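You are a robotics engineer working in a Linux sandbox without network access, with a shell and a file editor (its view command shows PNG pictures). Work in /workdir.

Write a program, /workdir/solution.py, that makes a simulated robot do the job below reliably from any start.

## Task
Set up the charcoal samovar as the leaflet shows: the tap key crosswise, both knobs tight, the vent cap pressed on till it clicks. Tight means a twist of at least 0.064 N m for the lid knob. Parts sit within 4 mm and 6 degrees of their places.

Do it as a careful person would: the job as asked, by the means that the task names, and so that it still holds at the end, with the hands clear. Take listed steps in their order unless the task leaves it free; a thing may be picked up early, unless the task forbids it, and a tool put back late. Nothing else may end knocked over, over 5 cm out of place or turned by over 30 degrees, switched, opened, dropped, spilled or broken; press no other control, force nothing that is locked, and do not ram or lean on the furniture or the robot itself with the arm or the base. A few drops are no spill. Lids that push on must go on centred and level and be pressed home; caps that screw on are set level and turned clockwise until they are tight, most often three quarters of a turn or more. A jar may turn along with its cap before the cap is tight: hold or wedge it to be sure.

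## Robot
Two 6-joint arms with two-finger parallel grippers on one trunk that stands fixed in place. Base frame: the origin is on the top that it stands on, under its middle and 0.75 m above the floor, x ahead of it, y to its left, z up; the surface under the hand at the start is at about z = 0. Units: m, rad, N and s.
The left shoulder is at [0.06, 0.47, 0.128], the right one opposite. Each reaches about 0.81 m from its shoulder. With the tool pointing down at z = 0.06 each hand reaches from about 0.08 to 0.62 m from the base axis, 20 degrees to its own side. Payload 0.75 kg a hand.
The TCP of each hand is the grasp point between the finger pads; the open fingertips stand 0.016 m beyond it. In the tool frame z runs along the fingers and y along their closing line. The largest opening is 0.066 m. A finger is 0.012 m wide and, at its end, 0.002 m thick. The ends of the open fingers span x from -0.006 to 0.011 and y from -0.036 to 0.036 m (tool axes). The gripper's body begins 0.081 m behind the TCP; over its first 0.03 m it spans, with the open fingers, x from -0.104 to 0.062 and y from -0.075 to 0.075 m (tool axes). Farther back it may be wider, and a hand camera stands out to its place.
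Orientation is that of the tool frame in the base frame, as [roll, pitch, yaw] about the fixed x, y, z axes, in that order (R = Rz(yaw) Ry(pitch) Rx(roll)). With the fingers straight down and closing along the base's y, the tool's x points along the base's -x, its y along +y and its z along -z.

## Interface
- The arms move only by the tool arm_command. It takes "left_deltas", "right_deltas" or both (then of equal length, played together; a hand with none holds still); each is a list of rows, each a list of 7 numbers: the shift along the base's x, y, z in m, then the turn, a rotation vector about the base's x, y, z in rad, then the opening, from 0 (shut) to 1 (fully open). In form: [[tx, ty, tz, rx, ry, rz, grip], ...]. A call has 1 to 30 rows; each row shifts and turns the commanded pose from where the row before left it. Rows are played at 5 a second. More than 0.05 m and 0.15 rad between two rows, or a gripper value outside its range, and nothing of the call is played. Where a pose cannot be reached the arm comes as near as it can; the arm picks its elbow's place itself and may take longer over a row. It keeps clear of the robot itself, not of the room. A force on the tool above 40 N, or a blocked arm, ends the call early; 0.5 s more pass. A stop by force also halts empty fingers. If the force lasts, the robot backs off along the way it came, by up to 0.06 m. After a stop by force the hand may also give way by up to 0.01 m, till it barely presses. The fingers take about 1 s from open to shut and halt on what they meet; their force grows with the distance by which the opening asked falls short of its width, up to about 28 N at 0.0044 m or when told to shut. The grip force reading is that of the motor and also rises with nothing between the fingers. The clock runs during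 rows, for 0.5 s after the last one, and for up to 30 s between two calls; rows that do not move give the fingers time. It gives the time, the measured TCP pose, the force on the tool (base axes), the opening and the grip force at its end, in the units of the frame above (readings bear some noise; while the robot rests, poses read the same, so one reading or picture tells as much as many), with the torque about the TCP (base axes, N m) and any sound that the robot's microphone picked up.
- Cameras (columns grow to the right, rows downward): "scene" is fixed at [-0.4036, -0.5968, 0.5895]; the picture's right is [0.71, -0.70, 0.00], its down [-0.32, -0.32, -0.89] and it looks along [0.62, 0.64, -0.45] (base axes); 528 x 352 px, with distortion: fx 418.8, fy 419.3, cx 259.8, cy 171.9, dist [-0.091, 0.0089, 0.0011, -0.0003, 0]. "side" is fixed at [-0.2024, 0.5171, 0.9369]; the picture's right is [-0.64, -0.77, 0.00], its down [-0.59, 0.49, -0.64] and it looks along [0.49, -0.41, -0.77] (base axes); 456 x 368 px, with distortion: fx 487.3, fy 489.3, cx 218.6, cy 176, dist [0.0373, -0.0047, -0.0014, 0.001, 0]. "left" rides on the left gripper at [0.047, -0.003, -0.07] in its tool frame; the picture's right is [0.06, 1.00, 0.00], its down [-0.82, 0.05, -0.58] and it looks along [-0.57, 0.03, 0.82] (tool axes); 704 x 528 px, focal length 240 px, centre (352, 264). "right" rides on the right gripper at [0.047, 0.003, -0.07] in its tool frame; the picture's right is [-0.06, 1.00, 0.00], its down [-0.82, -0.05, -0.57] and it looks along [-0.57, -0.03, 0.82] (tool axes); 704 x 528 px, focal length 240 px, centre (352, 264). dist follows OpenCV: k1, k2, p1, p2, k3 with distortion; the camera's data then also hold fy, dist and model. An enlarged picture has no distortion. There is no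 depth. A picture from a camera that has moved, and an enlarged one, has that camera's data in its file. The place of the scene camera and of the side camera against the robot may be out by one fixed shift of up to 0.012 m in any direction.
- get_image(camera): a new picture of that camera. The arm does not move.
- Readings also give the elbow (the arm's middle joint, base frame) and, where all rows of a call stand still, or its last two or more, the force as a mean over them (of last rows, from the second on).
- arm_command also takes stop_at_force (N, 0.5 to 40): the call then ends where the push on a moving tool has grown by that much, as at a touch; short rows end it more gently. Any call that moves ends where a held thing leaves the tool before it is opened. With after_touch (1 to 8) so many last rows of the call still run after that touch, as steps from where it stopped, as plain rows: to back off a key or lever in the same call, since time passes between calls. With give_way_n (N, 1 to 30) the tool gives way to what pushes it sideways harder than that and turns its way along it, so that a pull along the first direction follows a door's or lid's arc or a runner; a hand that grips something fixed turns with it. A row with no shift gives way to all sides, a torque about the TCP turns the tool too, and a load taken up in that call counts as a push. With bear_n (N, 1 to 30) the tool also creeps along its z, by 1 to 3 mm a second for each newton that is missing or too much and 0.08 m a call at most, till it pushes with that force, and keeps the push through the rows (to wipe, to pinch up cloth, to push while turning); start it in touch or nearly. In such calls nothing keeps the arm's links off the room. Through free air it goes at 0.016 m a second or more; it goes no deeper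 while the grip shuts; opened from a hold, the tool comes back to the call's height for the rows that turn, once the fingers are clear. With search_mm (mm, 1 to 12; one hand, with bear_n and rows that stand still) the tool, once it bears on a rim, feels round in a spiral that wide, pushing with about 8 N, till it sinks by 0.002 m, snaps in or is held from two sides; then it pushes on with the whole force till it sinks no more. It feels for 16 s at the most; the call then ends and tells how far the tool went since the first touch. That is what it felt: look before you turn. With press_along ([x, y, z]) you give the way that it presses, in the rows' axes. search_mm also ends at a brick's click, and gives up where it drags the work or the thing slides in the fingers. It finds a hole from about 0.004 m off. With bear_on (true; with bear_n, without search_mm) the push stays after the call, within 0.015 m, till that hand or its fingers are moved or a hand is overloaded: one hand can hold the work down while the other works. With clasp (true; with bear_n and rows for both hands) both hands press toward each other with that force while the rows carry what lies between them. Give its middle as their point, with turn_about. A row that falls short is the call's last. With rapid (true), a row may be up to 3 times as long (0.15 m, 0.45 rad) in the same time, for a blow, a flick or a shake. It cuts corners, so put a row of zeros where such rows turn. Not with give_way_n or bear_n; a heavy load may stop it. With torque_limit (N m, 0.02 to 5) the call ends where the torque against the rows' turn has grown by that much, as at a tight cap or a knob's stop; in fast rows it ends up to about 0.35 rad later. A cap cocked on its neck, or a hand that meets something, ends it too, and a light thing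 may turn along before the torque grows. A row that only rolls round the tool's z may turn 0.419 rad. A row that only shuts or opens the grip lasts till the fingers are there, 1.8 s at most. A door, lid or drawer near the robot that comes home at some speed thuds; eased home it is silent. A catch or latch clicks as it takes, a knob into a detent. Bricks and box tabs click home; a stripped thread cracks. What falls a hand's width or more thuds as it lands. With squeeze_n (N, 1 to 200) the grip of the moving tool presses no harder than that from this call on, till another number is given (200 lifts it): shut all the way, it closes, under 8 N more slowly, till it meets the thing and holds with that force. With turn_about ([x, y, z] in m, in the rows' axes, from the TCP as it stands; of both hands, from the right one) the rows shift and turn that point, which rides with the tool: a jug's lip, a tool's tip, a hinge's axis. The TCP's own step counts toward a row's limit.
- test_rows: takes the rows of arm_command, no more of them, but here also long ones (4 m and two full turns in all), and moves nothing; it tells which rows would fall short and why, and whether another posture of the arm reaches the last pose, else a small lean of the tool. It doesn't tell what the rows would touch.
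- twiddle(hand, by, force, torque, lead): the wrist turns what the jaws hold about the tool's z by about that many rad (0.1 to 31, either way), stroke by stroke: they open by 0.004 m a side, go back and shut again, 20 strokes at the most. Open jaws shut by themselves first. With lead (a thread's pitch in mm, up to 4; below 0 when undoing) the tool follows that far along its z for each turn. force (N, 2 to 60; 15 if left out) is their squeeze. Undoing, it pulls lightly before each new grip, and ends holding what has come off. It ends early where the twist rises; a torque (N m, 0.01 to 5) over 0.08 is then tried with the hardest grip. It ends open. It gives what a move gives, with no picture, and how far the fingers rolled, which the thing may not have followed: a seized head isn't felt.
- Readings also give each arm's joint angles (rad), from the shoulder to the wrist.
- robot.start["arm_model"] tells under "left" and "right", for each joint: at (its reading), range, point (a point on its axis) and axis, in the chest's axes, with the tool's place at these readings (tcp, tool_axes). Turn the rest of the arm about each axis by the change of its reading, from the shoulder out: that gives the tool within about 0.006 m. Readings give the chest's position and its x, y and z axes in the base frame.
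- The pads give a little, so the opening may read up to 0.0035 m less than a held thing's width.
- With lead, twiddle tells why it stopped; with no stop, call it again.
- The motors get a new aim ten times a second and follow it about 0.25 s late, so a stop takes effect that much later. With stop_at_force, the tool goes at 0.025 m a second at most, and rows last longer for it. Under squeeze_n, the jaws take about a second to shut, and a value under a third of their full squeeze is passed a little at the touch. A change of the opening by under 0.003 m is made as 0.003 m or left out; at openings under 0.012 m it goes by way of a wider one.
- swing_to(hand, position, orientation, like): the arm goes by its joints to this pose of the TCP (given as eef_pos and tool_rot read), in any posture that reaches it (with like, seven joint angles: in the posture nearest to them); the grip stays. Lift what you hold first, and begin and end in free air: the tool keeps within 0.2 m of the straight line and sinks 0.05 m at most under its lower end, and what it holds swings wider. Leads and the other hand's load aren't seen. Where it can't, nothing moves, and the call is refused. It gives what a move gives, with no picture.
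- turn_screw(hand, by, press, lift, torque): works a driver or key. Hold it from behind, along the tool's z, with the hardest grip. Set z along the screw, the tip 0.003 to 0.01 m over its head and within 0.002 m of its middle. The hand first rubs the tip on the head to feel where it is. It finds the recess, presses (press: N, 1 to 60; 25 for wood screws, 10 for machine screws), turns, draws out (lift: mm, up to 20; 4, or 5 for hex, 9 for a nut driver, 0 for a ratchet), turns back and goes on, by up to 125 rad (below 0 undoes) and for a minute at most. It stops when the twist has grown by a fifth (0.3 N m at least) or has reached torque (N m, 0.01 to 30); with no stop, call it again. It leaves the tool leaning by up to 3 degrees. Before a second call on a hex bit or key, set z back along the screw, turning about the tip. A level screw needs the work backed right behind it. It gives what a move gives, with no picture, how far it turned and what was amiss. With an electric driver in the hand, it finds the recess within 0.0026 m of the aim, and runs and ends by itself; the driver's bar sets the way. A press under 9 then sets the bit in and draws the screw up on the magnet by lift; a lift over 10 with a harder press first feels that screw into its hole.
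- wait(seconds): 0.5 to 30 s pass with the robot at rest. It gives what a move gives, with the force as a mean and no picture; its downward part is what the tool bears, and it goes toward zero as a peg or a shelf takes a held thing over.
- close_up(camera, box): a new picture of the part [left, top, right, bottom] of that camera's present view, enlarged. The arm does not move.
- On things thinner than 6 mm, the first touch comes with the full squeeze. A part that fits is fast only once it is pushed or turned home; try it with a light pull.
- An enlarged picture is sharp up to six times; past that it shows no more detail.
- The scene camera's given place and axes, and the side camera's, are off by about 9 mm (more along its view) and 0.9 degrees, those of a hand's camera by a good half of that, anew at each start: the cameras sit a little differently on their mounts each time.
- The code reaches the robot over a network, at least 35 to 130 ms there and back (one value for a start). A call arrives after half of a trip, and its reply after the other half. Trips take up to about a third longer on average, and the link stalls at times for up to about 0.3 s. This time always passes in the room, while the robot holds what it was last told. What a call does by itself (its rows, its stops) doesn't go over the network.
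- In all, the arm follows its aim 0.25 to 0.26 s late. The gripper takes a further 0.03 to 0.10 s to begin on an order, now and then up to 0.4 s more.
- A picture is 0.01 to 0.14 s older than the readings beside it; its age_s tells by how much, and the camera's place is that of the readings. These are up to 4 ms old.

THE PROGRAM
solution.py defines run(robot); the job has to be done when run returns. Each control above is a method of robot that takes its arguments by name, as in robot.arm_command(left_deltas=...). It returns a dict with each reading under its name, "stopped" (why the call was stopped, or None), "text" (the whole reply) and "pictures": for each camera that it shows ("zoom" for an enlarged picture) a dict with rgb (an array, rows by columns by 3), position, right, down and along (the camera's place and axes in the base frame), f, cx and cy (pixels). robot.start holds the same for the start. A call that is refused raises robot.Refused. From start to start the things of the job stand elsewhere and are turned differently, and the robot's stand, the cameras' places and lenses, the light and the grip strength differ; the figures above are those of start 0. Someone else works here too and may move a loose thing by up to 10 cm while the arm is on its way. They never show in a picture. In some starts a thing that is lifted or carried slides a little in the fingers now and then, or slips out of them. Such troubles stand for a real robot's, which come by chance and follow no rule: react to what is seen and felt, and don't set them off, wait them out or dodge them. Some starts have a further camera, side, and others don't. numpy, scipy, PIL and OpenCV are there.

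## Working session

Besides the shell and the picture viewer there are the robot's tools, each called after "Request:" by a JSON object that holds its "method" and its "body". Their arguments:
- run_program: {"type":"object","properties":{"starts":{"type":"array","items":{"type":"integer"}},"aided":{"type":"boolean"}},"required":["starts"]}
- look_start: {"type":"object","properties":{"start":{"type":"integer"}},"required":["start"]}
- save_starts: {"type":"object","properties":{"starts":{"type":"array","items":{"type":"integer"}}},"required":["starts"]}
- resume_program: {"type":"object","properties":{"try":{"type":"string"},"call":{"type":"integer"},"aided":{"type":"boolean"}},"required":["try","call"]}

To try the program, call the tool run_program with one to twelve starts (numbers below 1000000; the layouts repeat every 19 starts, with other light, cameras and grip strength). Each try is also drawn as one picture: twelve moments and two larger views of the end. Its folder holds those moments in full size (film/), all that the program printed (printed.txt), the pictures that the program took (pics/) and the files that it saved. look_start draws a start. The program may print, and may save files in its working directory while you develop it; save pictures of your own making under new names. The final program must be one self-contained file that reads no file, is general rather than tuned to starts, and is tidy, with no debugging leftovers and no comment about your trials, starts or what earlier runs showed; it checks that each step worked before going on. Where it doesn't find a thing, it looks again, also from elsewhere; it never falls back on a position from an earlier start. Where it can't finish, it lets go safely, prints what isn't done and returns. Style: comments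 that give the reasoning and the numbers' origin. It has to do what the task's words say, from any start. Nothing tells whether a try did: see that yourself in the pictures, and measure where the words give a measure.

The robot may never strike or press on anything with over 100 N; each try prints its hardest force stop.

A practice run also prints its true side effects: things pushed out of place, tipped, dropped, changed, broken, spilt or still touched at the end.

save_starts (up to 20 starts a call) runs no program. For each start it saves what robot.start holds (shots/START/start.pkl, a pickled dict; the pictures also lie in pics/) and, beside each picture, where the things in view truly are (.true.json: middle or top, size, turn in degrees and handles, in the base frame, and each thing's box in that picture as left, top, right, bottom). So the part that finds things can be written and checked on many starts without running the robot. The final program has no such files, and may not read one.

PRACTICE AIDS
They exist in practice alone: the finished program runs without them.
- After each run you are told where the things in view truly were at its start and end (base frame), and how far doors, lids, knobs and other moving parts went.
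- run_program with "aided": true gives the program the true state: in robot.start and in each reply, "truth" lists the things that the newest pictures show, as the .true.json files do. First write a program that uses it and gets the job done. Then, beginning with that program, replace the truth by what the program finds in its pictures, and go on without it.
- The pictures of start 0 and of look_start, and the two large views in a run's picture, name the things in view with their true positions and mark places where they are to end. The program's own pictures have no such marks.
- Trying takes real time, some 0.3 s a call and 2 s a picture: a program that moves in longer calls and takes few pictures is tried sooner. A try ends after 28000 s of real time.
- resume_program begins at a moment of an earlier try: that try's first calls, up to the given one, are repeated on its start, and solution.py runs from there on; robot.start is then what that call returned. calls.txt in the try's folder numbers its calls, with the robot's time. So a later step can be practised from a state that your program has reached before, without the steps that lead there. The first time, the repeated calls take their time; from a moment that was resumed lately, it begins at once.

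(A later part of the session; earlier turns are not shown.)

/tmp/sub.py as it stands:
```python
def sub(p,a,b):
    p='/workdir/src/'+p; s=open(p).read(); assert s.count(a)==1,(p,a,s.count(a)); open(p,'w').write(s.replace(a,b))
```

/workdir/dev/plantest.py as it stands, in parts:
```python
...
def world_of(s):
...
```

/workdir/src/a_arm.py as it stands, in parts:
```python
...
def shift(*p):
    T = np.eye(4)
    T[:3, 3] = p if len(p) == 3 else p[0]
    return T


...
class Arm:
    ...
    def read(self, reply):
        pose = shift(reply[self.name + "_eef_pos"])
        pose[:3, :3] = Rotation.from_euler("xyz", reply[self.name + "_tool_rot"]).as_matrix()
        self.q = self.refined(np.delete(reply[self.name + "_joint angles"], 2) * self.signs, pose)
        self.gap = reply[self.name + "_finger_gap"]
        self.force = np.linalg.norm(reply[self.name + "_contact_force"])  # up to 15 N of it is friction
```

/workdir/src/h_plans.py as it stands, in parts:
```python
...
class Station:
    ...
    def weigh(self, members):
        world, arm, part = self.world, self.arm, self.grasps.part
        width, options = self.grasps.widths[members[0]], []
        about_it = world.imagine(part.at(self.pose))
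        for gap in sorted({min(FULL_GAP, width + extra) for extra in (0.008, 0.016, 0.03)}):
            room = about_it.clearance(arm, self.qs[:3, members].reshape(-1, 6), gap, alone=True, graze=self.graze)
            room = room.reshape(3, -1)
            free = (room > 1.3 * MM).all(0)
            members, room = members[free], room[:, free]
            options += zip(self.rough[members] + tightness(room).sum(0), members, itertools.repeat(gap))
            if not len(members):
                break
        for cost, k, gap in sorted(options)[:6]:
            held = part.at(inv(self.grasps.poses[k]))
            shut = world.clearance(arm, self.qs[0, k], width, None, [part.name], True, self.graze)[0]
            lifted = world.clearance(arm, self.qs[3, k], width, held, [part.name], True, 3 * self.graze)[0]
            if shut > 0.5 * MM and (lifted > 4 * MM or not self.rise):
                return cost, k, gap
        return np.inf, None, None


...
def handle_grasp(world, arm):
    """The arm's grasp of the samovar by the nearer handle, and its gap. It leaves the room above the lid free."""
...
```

Request:
{"method": "run_program", "body": {"starts": [3,8,12,5,34,14]}}

```text
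start 3: the program ran to its end; ended at 1651 s after 973 calls; force stops 0; side effects: none; picture: runs/043_start3/film.png
truly, at the start (base frame, m): tap key middle [0.051, 0.15, 0.01], turned -100.0 degrees; ring lid middle [0.335, 0.197, 0.023], turned -90.0 degrees; samovar crown middle [0.154, 0.294, 0.026], turned -169.0 degrees; small teapot middle [0.369, -0.321, 0.046], turned 123.0 degrees; small teapot lid middle [0.214, -0.282, 0.024], turned -175.0 degrees; lid knob middle [0.134, -0.244, 0.02], turned -40.0 degrees; lid knob middle [0.201, -0.192, 0.021], turned 153.0 degrees; steam vent cap middle [0.225, -0.15, 0.019], turned -90.0 degrees; charcoal samovar middle [0.269, -0.025, 0.125], turned -90.0 degrees; tea board middle [0.275, -0.025, 0.017], turned -90.0 degrees; charcoal samovar leaflet middle [0.54, 0.275, 0.133], turned -90.0 degrees
truly, at the end (base frame, m): tap key middle [0.19, -0.024, 0.131], turned -90.0 degrees; ring lid middle [0.31, -0.022, 0.202], turned -90.0 degrees; samovar crown middle [0.154, 0.295, 0.026], turned -169.0 degrees; small teapot middle [0.369, -0.32, 0.046], turned 123.0 degrees; small teapot lid middle [0.214, -0.281, 0.024], turned -175.0 degrees; lid knob middle [0.309, -0.076, 0.217], turned -25.0 degrees; lid knob middle [0.201, -0.191, 0.021], turned 153.0 degrees; steam vent cap middle [0.225, -0.149, 0.019], turned -90.0 degrees; charcoal samovar leaflet middle [0.54, 0.275, 0.133], turned -90.0 degrees; scrap tray middle [0.035, 0.645, 0.014], turned -90.0 degrees
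  19.7] 72.59 0.75
first knob 25.0 [309.4 -74.3 200.9] right True 3.39 lean 60.0 [33. 55.]
 sight first knob [-0.1  0.1 -0.3 -0.9  1.1  0.5] 0.76
 at [-0.3  0.1  1.1  2.7  1.7  4.2]
 gap 23.8
 base ring lid [ 0.4  0.1  0.4  0.2 -0.3  0.1] 0.75
 locate first knob [ -0.7   0.2  -2.2 -47.  -16.3   0.2] 0.65
 base ring lid [-0.2  0.1 -0.1  0.4  2.   1.8] 0.77
 locate first knob [ 0.8 -1.  -2.9  1.5 39.8  0.1] 0.68
 hover [ 0.   0.8 -0.1 -1.8  7.9  7.6]
 down [ 0.7 -0.1 -0.9  3.8 -5.5  5.3]
 base ring lid [-0.3 -0.3 -0.3 -6.   2.8  2.2] 0.76
 locate first knob [  0.4  -0.3  -0.8  -1.8 -12.9   0.1] 0.79
 miss [-0.2  0.   0.1] 0.53
 base ring lid [ 0.2 -0.2  0.2 -0.8 -4.8  1.7] 0.82
 locate first knob [ 0.  -0.   0.   8.7  1.9  0. ] 0.78
 lid turned -0.41
check first knob [ 0.   0.2 -0.1] 0.36 0
Mishap: the left hand has no room at the samovar's handle
review [  1.5  -0.    1.9  -0.   -0.  -16.9] 0.43
 base ring lid [-1.2 -0.2 -1.8  2.8 -1.9 10.4] 0.83
 locate first knob [-0.5 -0.2 -2.   2.8  8.5  0. ] 0.76
 lid turned 0.17
check first knob [ 0.   0.2 -0.1] 0.38 0
Mishap: the left hand has no room at the samovar's handle
review [-0.9  0.7 -0.3  0.   0.  10.8] 0.42
 base ring lid [ 0.7 -0.2 -0.2 -4.1 -1.1  0.4] 0.82
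 locate first knob [  0.4  -0.2   0.1  -4.4 -10.6  -0. ] 0.77
 lid turned -0.37
check first knob [ 0.   0.1 -0.1] 0.44 0
Mishap: the left hand has no room at the samovar's handle
review [-0.6 -0.  -1.2  0.  -0.  -6.3] 0.39
 base ring lid [ 0.4 -0.2  1.4  4.4  0.7  7.5] 0.84
 locate first knob [ 0.6 -0.2  1.1  6.6 11.8  0.1] 0.78
 lid turned -0.23
check first knob [ 0.   0.2 -0.1] 0.52 0
Mishap: the left hand has no room at the samovar's handle
review [1.2 0.1 1.3 0.  0.  3.6] 0.43
 base ring lid [-1.  -0.5 -1.2 -2.2  0.6  4.7] 0.81
 locate first knob [-1.3 -0.3 -1.1  6.5  1.2 -0. ] 0.77
 lid turned -0.62
check first knob [ 0.   0.3 -0.1] 0.89 0
Mishap: the left hand has no room at the samovar's handle
review [-0.  -0.3  0.3  0.  -0.  -2.3] 0.42
 base ring lid [ 0.1  0.6 -0.2  3.3  0.2  0.1] 0.83
 locate first knob [ 0.2  0.4 -0.3 -5.3 -2.2  0. ] 0.77
 lid turned 0.09
check first knob [ 0.   0.2 -0.1] 0.56 0
Mishap: the left hand has no room at the samovar's handle
Not done: screw the first knob tight; set the ring lid straight; screw the second knob tight; set the ring lid straight again; press the vent cap on; see that the ring lid is still straight; put the crown on; put the teapot on; put the teapot's lid on; see that the tap key is still crosswise

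start 8: the program ran to its end; ended at 1076 s after 570 calls; force stops 0; side effects: none; picture: runs/043_start8/film.png
truly, at the start (base frame, m): tap key middle [0.078, -0.206, 0.01], turned 35.0 degrees; ring lid middle [0.351, 0.254, 0.023], turned 175.0 degrees; samovar crown middle [0.178, 0.279, 0.028], turned -104.0 degrees; small teapot middle [0.395, -0.287, 0.046], turned 129.0 degrees; small teapot lid middle [0.243, -0.299, 0.024], turned -123.0 degrees; lid knob middle [0.129, -0.17, 0.02], turned 72.0 degrees; lid knob middle [0.245, -0.203, 0.021], turned -5.0 degrees; steam vent cap middle [0.13, -0.135, 0.016], turned -60.0 degrees; charcoal samovar middle [0.269, -0.025, 0.125], turned -90.0 degrees; charcoal samovar leaflet middle [0.547, 0.228, 0.133], turned -90.0 degrees
truly, at the end (base frame, m): tap key middle [0.19, -0.025, 0.131], turned -88.0 degrees; ring lid middle [0.31, -0.026, 0.202], turned -90.0 degrees; samovar crown middle [0.178, 0.279, 0.028], turned -104.0 degrees; small teapot middle [0.395, -0.287, 0.046], turned 129.0 degrees; small teapot lid middle [0.243, -0.299, 0.024], turned -123.0 degrees; lid knob middle [0.129, -0.17, 0.02], turned 72.0 degrees; lid knob middle [0.31, -0.08, 0.217], turned -65.0 degrees; steam vent cap middle [0.13, -0.135, 0.016], turned -60.0 degrees; scrap tray middle [0.035, 0.645, 0.014], turned -90.0 degrees; charcoal samovar leaflet middle [0.547, 0.228, 0.133], turned -90.0 degrees
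6 -206.1   18.5] 92.77 0.79
first knob 25.0 [315.1 -82.7 199.4] right True 4.21 lean 100.0 [55. 55.]
 sight first knob [-0.1  0.1 -0.7  2.  -0.4  0.7] 0.83
 at [-0.2 -0.2 -0.1  4.5  3.1 -1.4]
 gap 23.5
 base ring lid [-0.4  1.3  0.4  2.2 -2.4 -1. ] 0.82
 locate first knob [-0.4 -0.1  0.7  7.9 24.4  0.1] 0.7
 base ring lid [ 0.3 -0.3  0.  -2.  -1.5 -5.8] 0.85
 locate first knob [  1.   -0.6  -0.7 -39.3  -2.6   0.1] 0.74
 hover [ 0.2  0.   0.6  1.6  0.5 -0.2]
 down [-0.5  0.  -1.4 -2.9 -7.7  3.5]
 base ring lid [-0.1 -0.5  0.  -1.6  1.7 -3.5] 0.87
 locate first knob [ -0.7  -0.4  -1.4  -0.1 -10.5  -0. ] 0.83
 miss [ 0.1  0.  -0.1] 0.23
 base ring lid [ 0.6 -1.8 -0.6 -3.2 -5.3  9.6] 0.84
 locate first knob [ 0.3 -1.6 -0.4  8.7 12.8  0.1] 0.79
 lid turned -0.72
check first knob [ 0.   0.2 -0.1] 0.87 0
Mishap: the left hand has no room at the samovar's handle
review [-0.8  1.5 -0.2  0.   0.  -4.5] 0.4
 base ring lid [ 0.6 -1.4  0.4 -1.7  7.2  5.8] 0.82
 locate first knob [ 1.1 -1.4  0.3 -5.1 -6.  -0. ] 0.81
 lid turned 0.03
check first knob [-0.   0.2 -0.3] 0.43 0
Mishap: the left hand has no room at the samovar's handle
review [ 0.8 -0.4 -0.5 -0.  -0.  -6.4] 0.39
 base ring lid [-0.6  0.4  0.7 -1.7 -0.2  5.2] 0.84
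 locate first knob [-0.3  0.4  0.9  7.3 -5.4 -0.1] 0.8
 lid turned 0.06
check first knob [-0.   0.1 -0.2] 0.79 0
Mishap: the left hand has no room at the samovar's handle
review [ 0.3 -0.5 -0.  -0.  -0.   1.9] 0.42
 base ring lid [-0.7  0.4 -0.5  2.4 -6.6  4.2] 0.85
 locate first knob [-1.   0.4 -0.6  2.9 17.9  0.3] 0.78
 lid turned -0.53
check first knob [ 0.   0.2 -0.1] 1.34 0
Mishap: the left hand has no room at the samovar's handle
review [-0.5  0.9  0.1  0.   0.   2.1] 0.42
 base ring lid [ 0.6 -0.9 -0.1 -2.9  1.4  1.1] 0.83
 locate first knob [  0.7  -0.8  -0.   -2.7 -10.1  -0.1] 0.81
 lid turned -0.03
check first knob [ 0.   0.2 -0.2] 0.88 0
Mishap: the left hand has no room at the samovar's handle
review [ 0.  -1.4  0.2 -0.   0.  -7.4] 0.44
 base ring lid [0.2 1.3 0.  1.8 3.7 0.5] 0.84
 locate first knob [ 0.6  1.2 -0.1 -4.6 -2.3 -0. ] 0.82
 lid turned 0.32
check first knob [-0.   0.2 -0.2] 0.59 0
Mishap: the left hand has no room at the samovar's handle
Not done: screw the first knob tight; set the ring lid straight; screw the second knob tight; set the ring lid straight again; press the vent cap on; see that the ring lid is still straight; put the crown on; put the teapot on; put the teapot's lid on; see that the tap key is still crosswise

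start 12: the program ran to its end; ended at 1307 s after 761 calls; force stops 0; side effects: none; picture: runs/043_start12/film.png
truly, at the start (base frame, m): tap key middle [0.247, 0.218, 0.018], turned -25.0 degrees; ring lid middle [0.407, 0.284, 0.023], turned -90.0 degrees; samovar crown middle [0.195, 0.345, 0.025], turned 114.0 degrees; small teapot middle [0.497, -0.188, 0.042], turned 30.0 degrees; small teapot lid middle [0.244, -0.248, 0.024], turned 134.0 degrees; lid knob middle [0.285, -0.178, 0.02], turned 119.0 degrees; lid knob middle [0.102, 0.048, 0.013], turned 159.0 degrees; steam vent cap middle [0.193, 0.169, 0.016], turned 3.0 degrees; charcoal samovar middle [0.319, 0.025, 0.125], turned -90.0 degrees; tea board middle [0.325, 0.025, 0.017], turned -90.0 degrees; charcoal samovar leaflet middle [0.59, 0.325, 0.133], turned -90.0 degrees
truly, at the end (base frame, m): tap key middle [0.24, 0.027, 0.131], turned -91.0 degrees; ring lid middle [0.359, 0.026, 0.202], turned -91.0 degrees; samovar crown middle [0.195, 0.345, 0.025], turned 114.0 degrees; small teapot middle [0.497, -0.188, 0.042], turned 30.0 degrees; small teapot lid middle [0.244, -0.248, 0.024], turned 134.0 degrees; lid knob middle [0.358, -0.028, 0.217], turned 69.0 degrees; lid knob middle [0.102, 0.048, 0.013], turned 159.0 degrees; steam vent cap middle [0.193, 0.169, 0.016], turned 3.0 degrees; scrap tray middle [0.085, 0.695, 0.014], turned -90.0 degrees; charcoal samovar leaflet middle [0.59, 0.325, 0.133], turned -90.0 degrees
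 -108.6   20.8] 93.08 0.77
first knob 25.0 [358.  -27.6 202.4] right True 2.47 lean 40.0 [55. 55.]
 sight first knob [ 0.5  0.6  0.4 -0.2  0.  -0.3] 0.73
 at [-0.2 -1.   1.2 -0.2 -3.8 -0.1]
 gap 23.4
 base ring lid [-0.2  0.  -0.1 -1.2 -5.4  8.8] 0.86
 locate first knob [  0.9  -0.4   1.6 -15.5   1.6  -0.1] 0.73
 base ring lid [ 0.3  0.   0.3  6.8  1.2 -0.4] 0.88
 locate first knob [-0.7  0.2 -0.4 -2.5 -7.3 -0.1] 0.72
 hover [ 0.8 -0.1  0.   4.3  2.   1.4]
 down [-0.6 -0.8  0.2 12.6  5.1 -8.2]
 base ring lid [-0.3  0.2 -0.2 -3.2  4.9 -2.8] 0.87
 locate first knob [ -0.6  -1.   -0.   -6.  -17.1   0.2] 0.72
 miss [ 0.5 -0.4 -0.2] 1.66
 base ring lid [ 0.4 -0.1  0.3  2.2  1.4  5.7] 0.84
 locate first knob [-0.3  0.4  0.2 14.6 19.1 -0. ] 0.78
 lid turned -0.57
check first knob [ 0.   0.1 -0.1] 0.3 0
Mishap: the left hand has no room at the samovar's handle
review [-0.2 -0.5  1.6 -0.   0.  -9.4] 0.41
 base ring lid [ 0.2  0.5 -1.4  2.9 -0.4  9.2] 0.84
 locate first knob [ 0.8  0.4 -1.4  1.7 -3.5  0. ] 0.79
 lid turned 0.11
check first knob [0. 0. 0.] 0.4 0
Mishap: the left hand has no room at the samovar's handle
review [ 1.   0.8 -0.2  0.  -0.  10.8] 0.44
 base ring lid [-1.  -0.5 -0.2 -4.8 -3.4 -0.4] 0.81
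 locate first knob [-1.7 -0.3 -0.1  7.  -0.1  0. ] 0.77
 lid turned -0.65
check first knob [ 0.   0.1 -0.1] 0.48 0
Mishap: the left hand has no room at the samovar's handle
review [-0.8 -0.1 -1.7  0.  -0.  -0.8] 0.48
 base ring lid [ 1.  -0.2  1.4 -5.7  1.5  6.7] 0.81
 locate first knob [ 1.  -0.   1.6  4.   5.4  0. ] 0.77
 lid turned -0.39
check first knob [ 0.   0.2 -0.3] 0.51 0
Mishap: the left hand has no room at the samovar's handle
review [ 0.2 -0.2  2.  -0.   0.  -7.7] 0.45
 base ring lid [-0.4  0.3 -1.3  7.8  0.6 10.6] 0.86
 locate first knob [  0.1   0.   -1.5 -12.5  -4.4  -0.1] 0.78
 lid turned -0.06
check first knob [ 0.   0.  -0.1] 0.4 0
Mishap: the left hand has no room at the samovar's handle
review [-0.1 -0.5 -0.2 -0.  -0.  -1.3] 0.46
 base ring lid [ 0.2  0.6 -0.3 -4.  -1.6  7.3] 0.81
 locate first knob [ 0.3  0.9 -0.1 18.6  9.5  0.1] 0.79
 lid turned -0.29
check first knob [ 0.   0.2 -0.1] 0.88 0
Mishap: the left hand has no room at the samovar's handle
Not done: screw the first knob tight; set the ring lid straight; screw the second knob tight; set the ring lid straight again; press the vent cap on; see that the ring lid is still straight; put the crown on; put the teapot on; put the teapot's lid on; see that the tap key is still crosswise

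start 5: the program ran to its end; ended at 1131 s after 617 calls; force stops 0; side effects: none; picture: runs/043_start5/film.png
truly, at the start (base frame, m): tap key middle [0.23, 0.1, 0.041], turned -90.0 degrees; ring lid middle [0.385, 0.197, 0.023], turned -90.0 degrees; samovar crown middle [0.247, 0.253, 0.028], turned 134.0 degrees; small teapot middle [0.459, -0.309, 0.046], turned 124.0 degrees; small teapot lid middle [0.271, -0.252, 0.024], turned -46.0 degrees; lid knob middle [0.093, -0.189, 0.013], turned -136.0 degrees; lid knob middle [0.199, -0.188, 0.02], turned -32.0 degrees; steam vent cap middle [0.28, -0.18, 0.016], turned -48.0 degrees; charcoal samovar middle [0.319, -0.025, 0.125], turned -90.0 degrees; tea board middle [0.325, -0.025, 0.017], turned -90.0 degrees; charcoal samovar leaflet middle [0.59, 0.275, 0.133], turned -90.0 degrees
truly, at the end (base frame, m): tap key middle [0.24, -0.024, 0.131], turned -89.0 degrees; ring lid middle [0.36, -0.025, 0.202], turned -91.0 degrees; samovar crown middle [0.247, 0.253, 0.028], turned 134.0 degrees; small teapot middle [0.459, -0.308, 0.046], turned 124.0 degrees; small teapot lid middle [0.271, -0.252, 0.024], turned -47.0 degrees; lid knob middle [0.359, -0.079, 0.217], turned -9.0 degrees; lid knob middle [0.199, -0.188, 0.02], turned -32.0 degrees; steam vent cap middle [0.28, -0.18, 0.016], turned -48.0 degrees; scrap tray middle [0.085, 0.645, 0.014], turned -90.0 degrees
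.2] 92.47 0.78
first knob 25.0 [368.8 -75.9 200.7] right True 2.7 lean 45.0 [55. 55.]
 sight first knob [-0.7  0.8  0.1  0.7  0.7  0.2] 0.69
 at [ 0.6  0.2  1.  -1.1 -5.5  3.7]
 gap 23.4
 base ring lid [-0.5  0.3  0.6 -2.1  7.3  1.2] 0.86
 locate first knob [  2.6  -0.    3.6 -34.2 -67.   -0.6] 0.63
 base ring lid [  0.2   0.4   1.   18.7 -13.    5.2] 0.82
 locate first knob [  2.    2.8  -1.4  96.9 -40.5  -0.4] 0.57
 hover [-0.2  0.2  0.2  7.1  6.2  9. ]
 down [-0.4  0.  -0.8 15.9 -0.2  2.4]
 base ring lid [-0.3 -1.2 -0.8 -8.4  4.2 -3.1] 0.85
 locate first knob [ -0.4  -0.2  -0.9 -11.1  -0.2  -0. ] 0.61
 miss [0.5 0.9 0.3] 1.55
 base ring lid [ -0.    0.3  -0.6 -14.9   6.7   2.2] 0.81
 locate first knob [-1.1 -0.5 -0.4 31.4 -1.  -0. ] 0.78
 lid turned -0.86
check first knob [-0.  -0.1 -0.3] 0.25 0
Mishap: the left hand has no room at the samovar's handle
review [  0.7   0.4   2.1   0.   -0.  -10.8] 0.4
 base ring lid [-1.2 -0.7 -2.   0.4 -3.4  5.6] 0.8
 locate first knob [-0.3 -0.6 -2.  -6.5 -8.7 -0. ] 0.75
 lid turned 0.72
check first knob [-0.  -0.  -0.3] 0.58 0
Mishap: the left hand has no room at the samovar's handle
review [-0.5 -0.8 -1.4  0.  -0.   5. ] 0.38
 base ring lid [ 1.2  0.6  1.7  7.9  0.7 -1.8] 0.83
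 locate first knob [0.6 0.6 1.6 6.5 2.1 0.1] 0.78
 lid turned -0.55
check first knob [ 0.   0.1 -0.1] 0.51 0
Mishap: the left hand has no room at the samovar's handle
review [ 1.1  0.6  1.   0.  -0.   3.5] 0.41
 base ring lid [-1.4 -0.9 -1.1 -8.1 -2.5  9.1] 0.81
 locate first knob [-1.7 -0.7 -0.9  5.7 11.4  0.1] 0.79
 lid turned -0.84
check first knob [ 0.   0.2 -0.3] 0.61 0
Mishap: the left hand has no room at the samovar's handle
review [-0.8 -0.2  0.2  0.  -0.  -4.1] 0.38
 base ring lid [ 0.5  0.8 -0.2  1.9  1.9  2. ] 0.81
 locate first knob [ 0.8  0.8 -0.3 -3.5 -5.3 -0. ] 0.78
 lid turned 0.16
check first knob [ 0.   0.1 -0.3] 0.39 0
Mishap: the left hand has no room at the samovar's handle
review [ 0.6  0.9 -0.3  0.  -0.   8.3] 0.43
 base ring lid [-0.1 -1.2  0.3  4.5 -1.2 -6.6] 0.84
 locate first knob [-0.5 -1.3  0.2  1.8 -2.2 -0. ] 0.8
 lid turned -0.1
check first knob [ 0.   0.2 -0.1] 0.53 0
Mishap: the left hand has no room at the samovar's handle
Not done: screw the first knob tight; set the ring lid straight; screw the second knob tight; set the ring lid straight again; press the vent cap on; see that the ring lid is still straight; put the crown on; put the teapot on; put the teapot's lid on; see that the tap key is still crosswise

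start 34: the program ran to its end; ended at 1425 s after 785 calls; force stops 0; side effects: none; picture: runs/043_start34/film.png
truly, at the start (base frame, m): tap key middle [0.18, 0.176, 0.041], turned 18.0 degrees; ring lid middle [0.296, 0.316, 0.023], turned -34.0 degrees; samovar crown middle [0.127, 0.257, 0.028], turned 162.0 degrees; small teapot middle [0.385, -0.19, 0.046], turned -111.0 degrees; small teapot lid middle [0.209, -0.226, 0.024], turned -117.0 degrees; lid knob middle [0.054, -0.03, 0.012], turned 66.0 degrees; lid knob middle [0.2, -0.129, 0.021], turned 14.0 degrees; steam vent cap middle [0.236, -0.111, 0.017], turned -82.0 degrees; charcoal samovar middle [0.269, 0.025, 0.125], turned -90.0 degrees; tea board middle [0.275, 0.025, 0.017], turned -90.0 degrees; charcoal samovar leaflet middle [0.54, 0.325, 0.133], turned -90.0 degrees
truly, at the end (base frame, m): tap key middle [0.19, 0.026, 0.131], turned 89.0 degrees; ring lid middle [0.309, 0.028, 0.202], turned -88.0 degrees; samovar crown middle [0.127, 0.258, 0.028], turned 162.0 degrees; small teapot middle [0.384, -0.19, 0.046], turned -111.0 degrees; small teapot lid middle [0.209, -0.225, 0.024], turned -117.0 degrees; lid knob middle [0.054, -0.03, 0.012], turned 66.0 degrees; lid knob middle [0.31, -0.026, 0.217], turned -97.0 degrees; steam vent cap middle [0.235, -0.114, 0.016], turned -93.0 degrees; charcoal samovar leaflet middle [0.54, 0.325, 0.133], turned -90.0 degrees
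 1.1 -1.1 -0.4  0.9 -2.3 -7.7] 0.82
 locate first knob [ 2.1 -0.4 -2.7 -5.2 40.  -0.1] 0.56
 hover [-0.3 -0.1 -0.2  0.9 -1.6 -4.4]
 down [ -0.1   0.3 -11.2  -3.1  -2.5  -5. ]
 base ring lid [-1.1  0.8  0.1 -2.5  3.2  4.1] 0.82
 locate first knob [-2.8 -2.5 -2.6  4.8 43.9  0.2] 0.78
 miss [-1.9 -3.6  8.3] 2.69
 base ring lid [ 0.7 -0.8 -0.1  3.8  4.4 -4.2] 0.86
 locate first knob [ 0.3 -0.8  1.4 27.9 -2.9  0.2] 0.66
 hover [-0.5  0.4 -1.2  5.7 -3.9  6.1]
 down [ 0.1 -0.1 -0.4  3.7 -3.3  0.5]
 base ring lid [ 0.2 -0.  -0.1 -2.2 -4.4  2.3] 0.81
 locate first knob [  0.9   1.    2.1 -41.    0.2   0.2] 0.67
 miss [0.6 1.1 2.4] 2.57
 base ring lid [-0.4  1.2 -0.3 -5.8  0.4  2.9] 0.83
 locate first knob [-1.6  0.2 -2.5 41.1 -2.8  0. ] 0.77
 lid turned -0.78
check first knob [-0.   0.1 -0.1] 0.21 0
Mishap: the left hand has no room at the samovar's handle
review [  0.1  -0.5   1.8   0.   -0.  -16.9] 0.43
 base ring lid [-0.3  0.5 -1.8 -1.7  2.9  1.5] 0.84
 locate first knob [ 0.5  0.5 -1.7  0.5 -1.6  0. ] 0.78
 lid turned 0.74
check first knob [-0.   0.  -0.1] 0.18 0
Mishap: the left hand has no room at the samovar's handle
review [-0.2 -0.4 -2.2 -0.   0.   2.6] 0.41
 base ring lid [ 0.1  0.3  2.2  1.1  1.5 -0.7] 0.84
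 locate first knob [ 0.2  0.3  2.1 -1.1 -5.6  0. ] 0.77
 lid turned 0.09
check first knob [-0.   0.  -0.1] 0.44 0
Mishap: the left hand has no room at the samovar's handle
review [ 0.1  0.2  2.4  0.   0.  -0.7] 0.4
 base ring lid [-0.2  0.2 -2.4 -0.5  1.5 -0.2] 0.81
 locate first knob [-0.3  0.1 -2.4 -0.4  4.1 -0. ] 0.74
 lid turned -0.06
check first knob [-0.  -0.  -0.2] 0.29 0
Mishap: the left hand has no room at the samovar's handle
review [ 0.   0.4  0.2  0.  -0.   4.7] 0.41
 base ring lid [ 0.1 -0.9 -0.3  1.8 -0.1  2.4] 0.83
 locate first knob [-0.2 -0.7 -0.3  5.   3.2 -0. ] 0.78
 lid turned -0.39
check first knob [-0.   0.1 -0.2] 0.06 0
Mishap: the left hand has no room at the samovar's handle
review [ 0.3 -0.8 -0.3 -0.   0.  -4.1] 0.42
 base ring lid [ 0.   1.1  0.5  0.9 -3.8 -4.1] 0.85
 locate first knob [ 0.2  1.   0.5 -2.6  0.5  0. ] 0.78
 lid turned 0.43
check first knob [-0.   0.  -0.1] 0.14 0
Mishap: the left hand has no room at the samovar's handle
Not done: screw the first knob tight; set the ring lid straight; screw the second knob tight; set the ring lid straight again; press the vent cap on; see that the ring lid is still straight; put the crown on; put the teapot on; put the teapot's lid on; see that the tap key is still crosswise

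start 14: the program ran to its end; ended at 1311 s after 734 calls; force stops 0; side effects: none; picture: runs/043_start14/film.png
truly, at the start (base frame, m): tap key middle [0.189, 0.236, 0.039], turned 28.0 degrees; ring lid middle [0.385, 0.297, 0.023], turned -90.0 degrees; samovar crown middle [0.248, 0.327, 0.028], turned -19.0 degrees; small teapot middle [0.37, -0.194, 0.046], turned -90.0 degrees; small teapot lid middle [0.256, -0.243, 0.022], turned -33.0 degrees; lid knob middle [0.209, -0.069, 0.021], turned -59.0 degrees; lid knob middle [0.169, 0.089, 0.014], turned -132.0 degrees; steam vent cap middle [0.253, -0.114, 0.017], turned 23.0 degrees; charcoal samovar middle [0.319, 0.075, 0.125], turned -90.0 degrees; charcoal samovar leaflet middle [0.59, 0.375, 0.133], turned -90.0 degrees; tea board middle [0.325, 0.075, 0.017], turned -90.0 degrees
truly, at the end (base frame, m): tap key middle [0.24, 0.075, 0.131], turned 90.0 degrees; ring lid middle [0.359, 0.075, 0.202], turned -90.0 degrees; samovar crown middle [0.247, 0.248, 0.028], turned -19.0 degrees; small teapot middle [0.37, -0.194, 0.046], turned -90.0 degrees; small teapot lid middle [0.256, -0.244, 0.021], turned -33.0 degrees; lid knob middle [0.359, 0.021, 0.217], turned -100.0 degrees; lid knob middle [0.169, 0.089, 0.014], turned -132.0 degrees; steam vent cap middle [0.257, -0.114, 0.016], turned -2.0 degrees; charcoal samovar leaflet middle [0.59, 0.375, 0.133], turned -90.0 degrees; charcoal samovar middle [0.319, 0.075, 0.125], turned -90.0 degrees
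5.   22.3] 92.25 0.63
first knob 25.0 [361.9  24.  202.9] right True 2.82 lean 40.0 [55. 55.]
 sight first knob [-0.3  0.9 -0.6 -0.1 -0.1 -0.2] 0.71
 at [-0.   0.1  1.1 -0.7  3.2  2.2]
 gap 23.5
 base ring lid [-0.2  0.4  0.1  5.6  4.5  0.3] 0.85
 locate first knob [  1.2  -1.2   2.9 -23.3 -25.8   0.3] 0.72
 base ring lid [ 0.1  0.1  0.3  3.5 -3.2  0.7] 0.88
 locate first knob [-1.   0.1  3.3 21.6 11.8 -0. ] 0.56
 hover [ 0.4 -0.2  0.3 -8.7  1.3 -0.5]
 down [ 0.5  0.7 -0.3 -6.7  1.5  2.9]
 base ring lid [-0.7 -0.5 -0.1  0.2  0.6  0.9] 0.89
 locate first knob [-0.6 -0.4  0.7 -5.1  3.4  0. ] 0.71
 miss [-0.4 -0.7  1.1] 0.14
 base ring lid [-0.  -0.2  0.1 -1.7  0.3  0.1] 0.83
 locate first knob [  0.    0.5  -1.1  -2.4 -10.5  -0. ] 0.77
 lid turned -0.44
check first knob [-0.   0.1 -0.2] 0.5 0
Mishap: the right hand has no room at the samovar's handle
review [ 0.8  0.1  1.6 -0.  -0.   4.8] 0.39
 base ring lid [-0.5  0.1 -1.8  1.7 -4.8  1. ] 0.88
 locate first knob [-1.  -0.  -1.8 -3.9 12.4 -0. ] 0.73
 lid turned -0.52
check first knob [ 0.   0.  -0.2] 0.34 0
Mishap: the right hand has no room at the samovar's handle
review [-0.6 -0.4  0.2 -0.  -0.  -0.9] 0.38
 base ring lid [ 0.5  0.3 -0.2 -2.3  2.2  1.3] 0.86
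 locate first knob [ 0.6  0.3 -0.  -4.6 -6.   0. ] 0.77
 lid turned -0.02
check first knob [-0.   0.  -0.1] 0.55 0
Mishap: the right hand has no room at the samovar's handle
review [ 0.8  0.5 -0.5  0.   0.  -7.9] 0.36
 base ring lid [-0.6 -0.6  0.3 -1.2 -0.1  2.4] 0.89
 locate first knob [-0.  -0.6  0.3  6.7 -8.8  0.1] 0.76
 lid turned 0.47
check first knob [-0.   0.  -0.1] 0.65 0
Mishap: the right hand has no room at the samovar's handle
review [-1.1  0.3 -1.5  0.   0.  12.6] 0.4
 base ring lid [ 1.1 -0.1  1.5 -1.5  2.7 -0. ] 0.86
 locate first knob [ 0.4 -0.1  1.5  0.7 -0.9  0. ] 0.75
 lid turned -0.77
check first knob [-0.   0.  -0.1] 0.69 0
Mishap: the right hand has no room at the samovar's handle
review [ 0.3 -0.3 -0.3 -0.   0.   0.1] 0.42
 base ring lid [-0.3  0.3  0.5  3.2 -3.5 -2.8] 0.88
 locate first knob [-0.4  0.2  0.3 -4.2  8.8 -0.1] 0.76
 lid turned 0.1
check first knob [ 0.  -0.  -0.2] 0.38 0
Mishap: the right hand has no room at the samovar's handle
Not done: screw the first knob tight; set the ring lid straight; screw the second knob tight; set the ring lid straight again; press the vent cap on; see that the ring lid is still straight; put the crown on; put the teapot on; put the teapot's lid on; see that the tap key is still crosswise
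```

```bash
cd /workdir; cat > /tmp/t16.py <<'EOF'
import sys; sys.path.insert(0,'/workdir/dev')
from plantest import *
for s in map(int,sys.argv[1:]):
    w,S=world_of(s); w.things['ring lid']=LID.at(S@shift(0,0,.179)); o=[]
    for a in w.arms:
        try: g,gap=handle_grasp(w,a); o.append((a.name,round(gap*1e3),g[:3,2].round(2).tolist()))
        except Trouble as e: o.append(str(e))
    print(s,o)
EOF
python3 /tmp/t16.py 3; cat > /tmp/e.py <<'EOF'
exec(open('/tmp/sub.py').read())
sub('h_plans.py',"if shut > 0.5 * MM and (lifted > 4 * MM or not self.rise):","if not self.rise or (shut > 0.5 * MM and lifted > 4 * MM):")
EOF
python3 /tmp/e.py; python3 /tmp/t16.py 0 1 2 3 4 5 6 7 8 9 10 11 12 13 14 15 16 17 18; for s in 3 8 12 5 34 14; do echo == $s; grep -aE "Mishap|swivel|lean|#|recount|saved" runs/043_start$s/printed.txt | grep -v "no room at"; done
```

```text
3 ["the left hand has no room at the samovar's handle", "the right hand has no room at the samovar's handle"]
0 [('left', 46, [-0.0, -0.97, -0.26]), ('right', 46, [-0.0, 0.97, -0.26])]
1 [('left', 46, [-0.0, -0.97, -0.26]), ('right', 46, [-0.0, 0.97, -0.26])]
2 [('left', 46, [-0.0, -0.97, -0.26]), ('right', 46, [-0.0, 0.97, -0.26])]
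3 [('left', 46, [-0.0, -0.97, -0.26]), ('right', 46, [-0.0, 0.97, -0.26])]
4 [('left', 46, [-0.0, -0.97, -0.26]), ('right', 46, [-0.0, 0.97, -0.26])]
5 [('left', 46, [-0.0, -0.97, -0.26]), ('right', 46, [-0.0, 0.97, -0.26])]
6 [('left', 46, [-0.0, -0.97, -0.26]), ('right', 46, [-0.0, 0.97, -0.26])]
7 [('left', 46, [-0.0, -0.97, -0.26]), ('right', 46, [-0.0, 0.97, -0.26])]
8 [('left', 46, [-0.0, -0.97, -0.26]), ('right', 46, [-0.0, 0.97, -0.26])]
9 [('left', 46, [-0.0, -0.97, -0.26]), ('right', 46, [-0.0, 0.97, -0.26])]
10 [('left', 46, [-0.0, -0.97, -0.26]), ('right', 46, [-0.0, 0.97, -0.26])]
11 [('left', 46, [-0.0, -0.97, -0.26]), ('right', 46, [-0.0, 0.97, -0.26])]
12 [('left', 46, [-0.0, -0.97, -0.26]), ('right', 46, [-0.0, 0.97, -0.26])]
13 [('left', 46, [-0.0, -0.97, -0.26]), ('right', 46, [-0.0, 0.97, -0.26])]
14 [('left', 46, [-0.0, -0.97, -0.26]), ('right', 46, [-0.0, 0.97, -0.26])]
15 [('left', 46, [-0.0, -0.97, -0.26]), ('right', 46, [-0.0, 0.97, -0.26])]
16 [('left', 46, [-0.0, -0.97, -0.26]), ('right', 46, [-0.0, 0.97, -0.26])]
17 [('left', 46, [-0.0, -0.97, -0.26]), ('right', 46, [-0.0, 0.97, -0.26])]
18 [('left', 46, [-0.0, -0.97, -0.26]), ('right', 46, [-0.0, 0.97, -0.26])]
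== 3
saved s1 at call 273 t 428.1
tap key 22.0 [189.4 -23.4 111.2] left True 8.2 lean 70.0 [52. 52.]
   # 316 arm_command stopped in row 19 (left hand): the held thing left the tool; the commanded pose is now the measured one
Mishap: the left arm was stopped: stopped in row 19 (left hand): the held thing left the tool; the commanded pose is now the measured one
tap key 22.0 [190.3 -23.4 110.6] left True 8.31 lean 65.0 [52. 52.]
swivel left 2.0 lean 0.0 [21.5 21.5]
saved s2 at call 572 t 917.0
ring lid 55.8 [309.3 -22.8 188.3] left True 3.8 lean 20.0 [66. 66.]
saved s3 at call 765 t 1251.8
first knob 25.0 [309.4 -74.3 200.9] right True 3.39 lean 60.0 [33. 55.]
== 8
saved s1 at call 176 t 318.0
tap key 22.0 [194.2 -26.5 109.8] right True 8.46 lean 80.0 [38. 52.]
saved s2 at call 265 t 478.9
ring lid 55.8 [314.1 -27.5 186.8] left True 4.03 lean 25.0 [63.8 66. ]
saved s3 at call 372 t 668.9
first knob 25.0 [315.1 -82.7 199.4] right True 4.21 lean 100.0 [55. 55.]
== 12
saved s1 at call 271 t 424.7
 recount crown 0.36
tap key 22.0 [241.2  25.8 110.7] left True 9.31 lean 95.0 [30. 52.]
swivel left 1.87 lean 0.0 [21.5 21.5]
saved s2 at call 412 t 657.6
 recount crown 0.34
 recount teapot 0.4
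ring lid 55.8 [360.5  25.8 186.4] left True 3.71 lean 15.0 [66. 66.]
saved s3 at call 524 t 839.0
 recount crown 0.34
 recount teapot 0.42
first knob 25.0 [358.  -27.6 202.4] right True 2.47 lean 40.0 [55. 55.]
== 5
saved s1 at call 174 t 306.8
tap key 5.5 [248.5 -23.4  99.5] left True 1.57 lean 0.0 [35.5 21.5]
saved s2 at call 280 t 495.2
 recount crown 0.39
 recount teapot 0.41
ring lid 55.8 [368.7 -23.6 187.7] left True 4.19 lean 30.0 [66. 66.]
saved s3 at call 407 t 709.9
 recount crown 0.41
first knob 25.0 [368.8 -75.9 200.7] right True 2.7 lean 45.0 [55. 55.]
== 34
saved s1 at call 180 t 321.0
 recount second knob 0.37
tap key 5.5 [189.3  22.7  98.4] left True 1.54 lean 0.0 [35.5 21.5]
saved s2 at call 302 t 527.3
 recount second knob 0.37
 recount vent cap 0.41
ring lid 55.8 [309.5  22.5 187. ] left True 3.38 lean 10.0 [66. 66.]
 recount second knob 0.37
 recount vent cap 0.36
ring lid 55.8 [309.9  23.2 185.3] left True 3.44 lean 10.0 [66. 66.]
saved s3 at call 530 t 929.3
 recount second knob 0.39
first knob 25.0 [311.  -29.3 199.9] right True 3.65 lean 90.0 [55. 55.]
== 14
saved s1 at call 273 t 447.1
tap key 5.5 [240.6  77.9 102.5] left True 1.54 lean 0.0 [35.5 21.5]
saved s2 at call 382 t 627.6
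ring lid 55.8 [361.5  77.8 186.8] left True 3.32 lean 10.0 [66. 66.]
saved s3 at call 524 t 898.9
 recount vent cap 0.38
first knob 25.0 [361.9  24.  202.9] right True 2.82 lean 40.0 [55. 55.]
```

```bash
cd /workdir; grep -an "" runs/043_start34/printed.txt | sed -n '/saved s2/,/saved s3/p' | cut -c1-140
```

```text
31:saved s2 at call 302 t 527.3
32: recount second knob 0.37
33: recount vent cap 0.41
34: inspect ring lid [296.2 313.2  20.9] 0.35 0.72
35:ring lid 55.8 [309.5  22.5 187. ] left True 3.38 lean 10.0 [66. 66.]
36: sight ring lid [ 0.3  0.1 -0.1 -1.7 -4.6  3.7] 0.66
37: at [ 0.1 -0.  -1.1 -1.8 -5.1  1.3]
38: gap 55.8
39: base samovar [-0.3  0.9 -1.9 -0.  -0.  -5.3] 0.47
40: locate ring lid [ -0.4   0.5  -2.5  -3.8  -0.5 -20.9] 0.56
41: base samovar [ 0.5  0.3 -0.3 -0.  -0.  13.1] 0.49
42: locate ring lid [  0.7  -1.3   0.1 -14.7  -2.8  -8.5] 0.49
43: hover [0.2 0.1 0.6 2.9 0.1 5.8]
44: down [  0.3  -1.6 -22.6   3.    1.8  -0.2]
45: base samovar [-0.2  0.6  1.1 -0.  -0.  -4.8] 0.51
46: locate ring lid [  0.6  -1.7   5.6 -91.6 -55.7   1. ] 0.59
47: miss [ 0.5 -0.7 27. ] 6.34
48: base samovar [ 0.4 -1.1 -0.5  0.   0.  11. ] 0.53
49: locate ring lid [   -5.5     8.7   -17.3   157.1    43.5 -1094.6] 0.27
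50: recount second knob 0.37
51: inspect second knob [ 52.5 -29.9  11.3] 73.99 0.7
52: recount vent cap 0.36
53: inspect vent cap [ 234.1 -114.8   15. ] 87.99 0.72
54: inspect ring lid [308.9  23.6 200. ] 0.33 0.69
55:ring lid 55.8 [309.9  23.2 185.3] left True 3.44 lean 10.0 [66. 66.]
56: sight ring lid [ 0.1  0.1 -0.1 -1.6  1.   1.4] 0.67
57: at [-0.4 -0.1  2.  -4.7 -2.6 -0.5]
58: gap 55.8
59: base samovar [-0.2  1.8 -0.5  0.   0.   3.9] 0.52
60: locate ring lid [-0.4  0.2  0.6 -5.2  3.4 -7.4] 0.57
61: base samovar [-0.2 -0.6  0.1 -0.   0.   9.1] 0.47
62: locate ring lid [ 0.1  0.2  1.3  1.3 -0.  -9.3] 0.49
63: hover [ 0.7  0.2 -0.2  2.7 -2.3  0.2]
64: down [ 0.1 -0.2 -1.4 -5.9 -1.7 -2.7]
65: base samovar [ 0.8  2.4  0.5 -0.  -0.   3. ] 0.49
66: locate ring lid [  0.5  -0.3   2.4 -35.4 -15.8  -2.7] 0.67
67: miss [-0.4 -2.5  3.2] 1.87
68: base samovar [ -0.8  -3.3  -0.3   0.    0.  -11.5] 0.54
69: locate ring lid [-0.6  0.4 -3.2 29.  19.9 13.3] 0.69
70:check ring lid [-0.1  1.2  0.3] 0.33 1.25
71:Done: put the ring lid on
72:saved s3 at call 530 t 929.3
```

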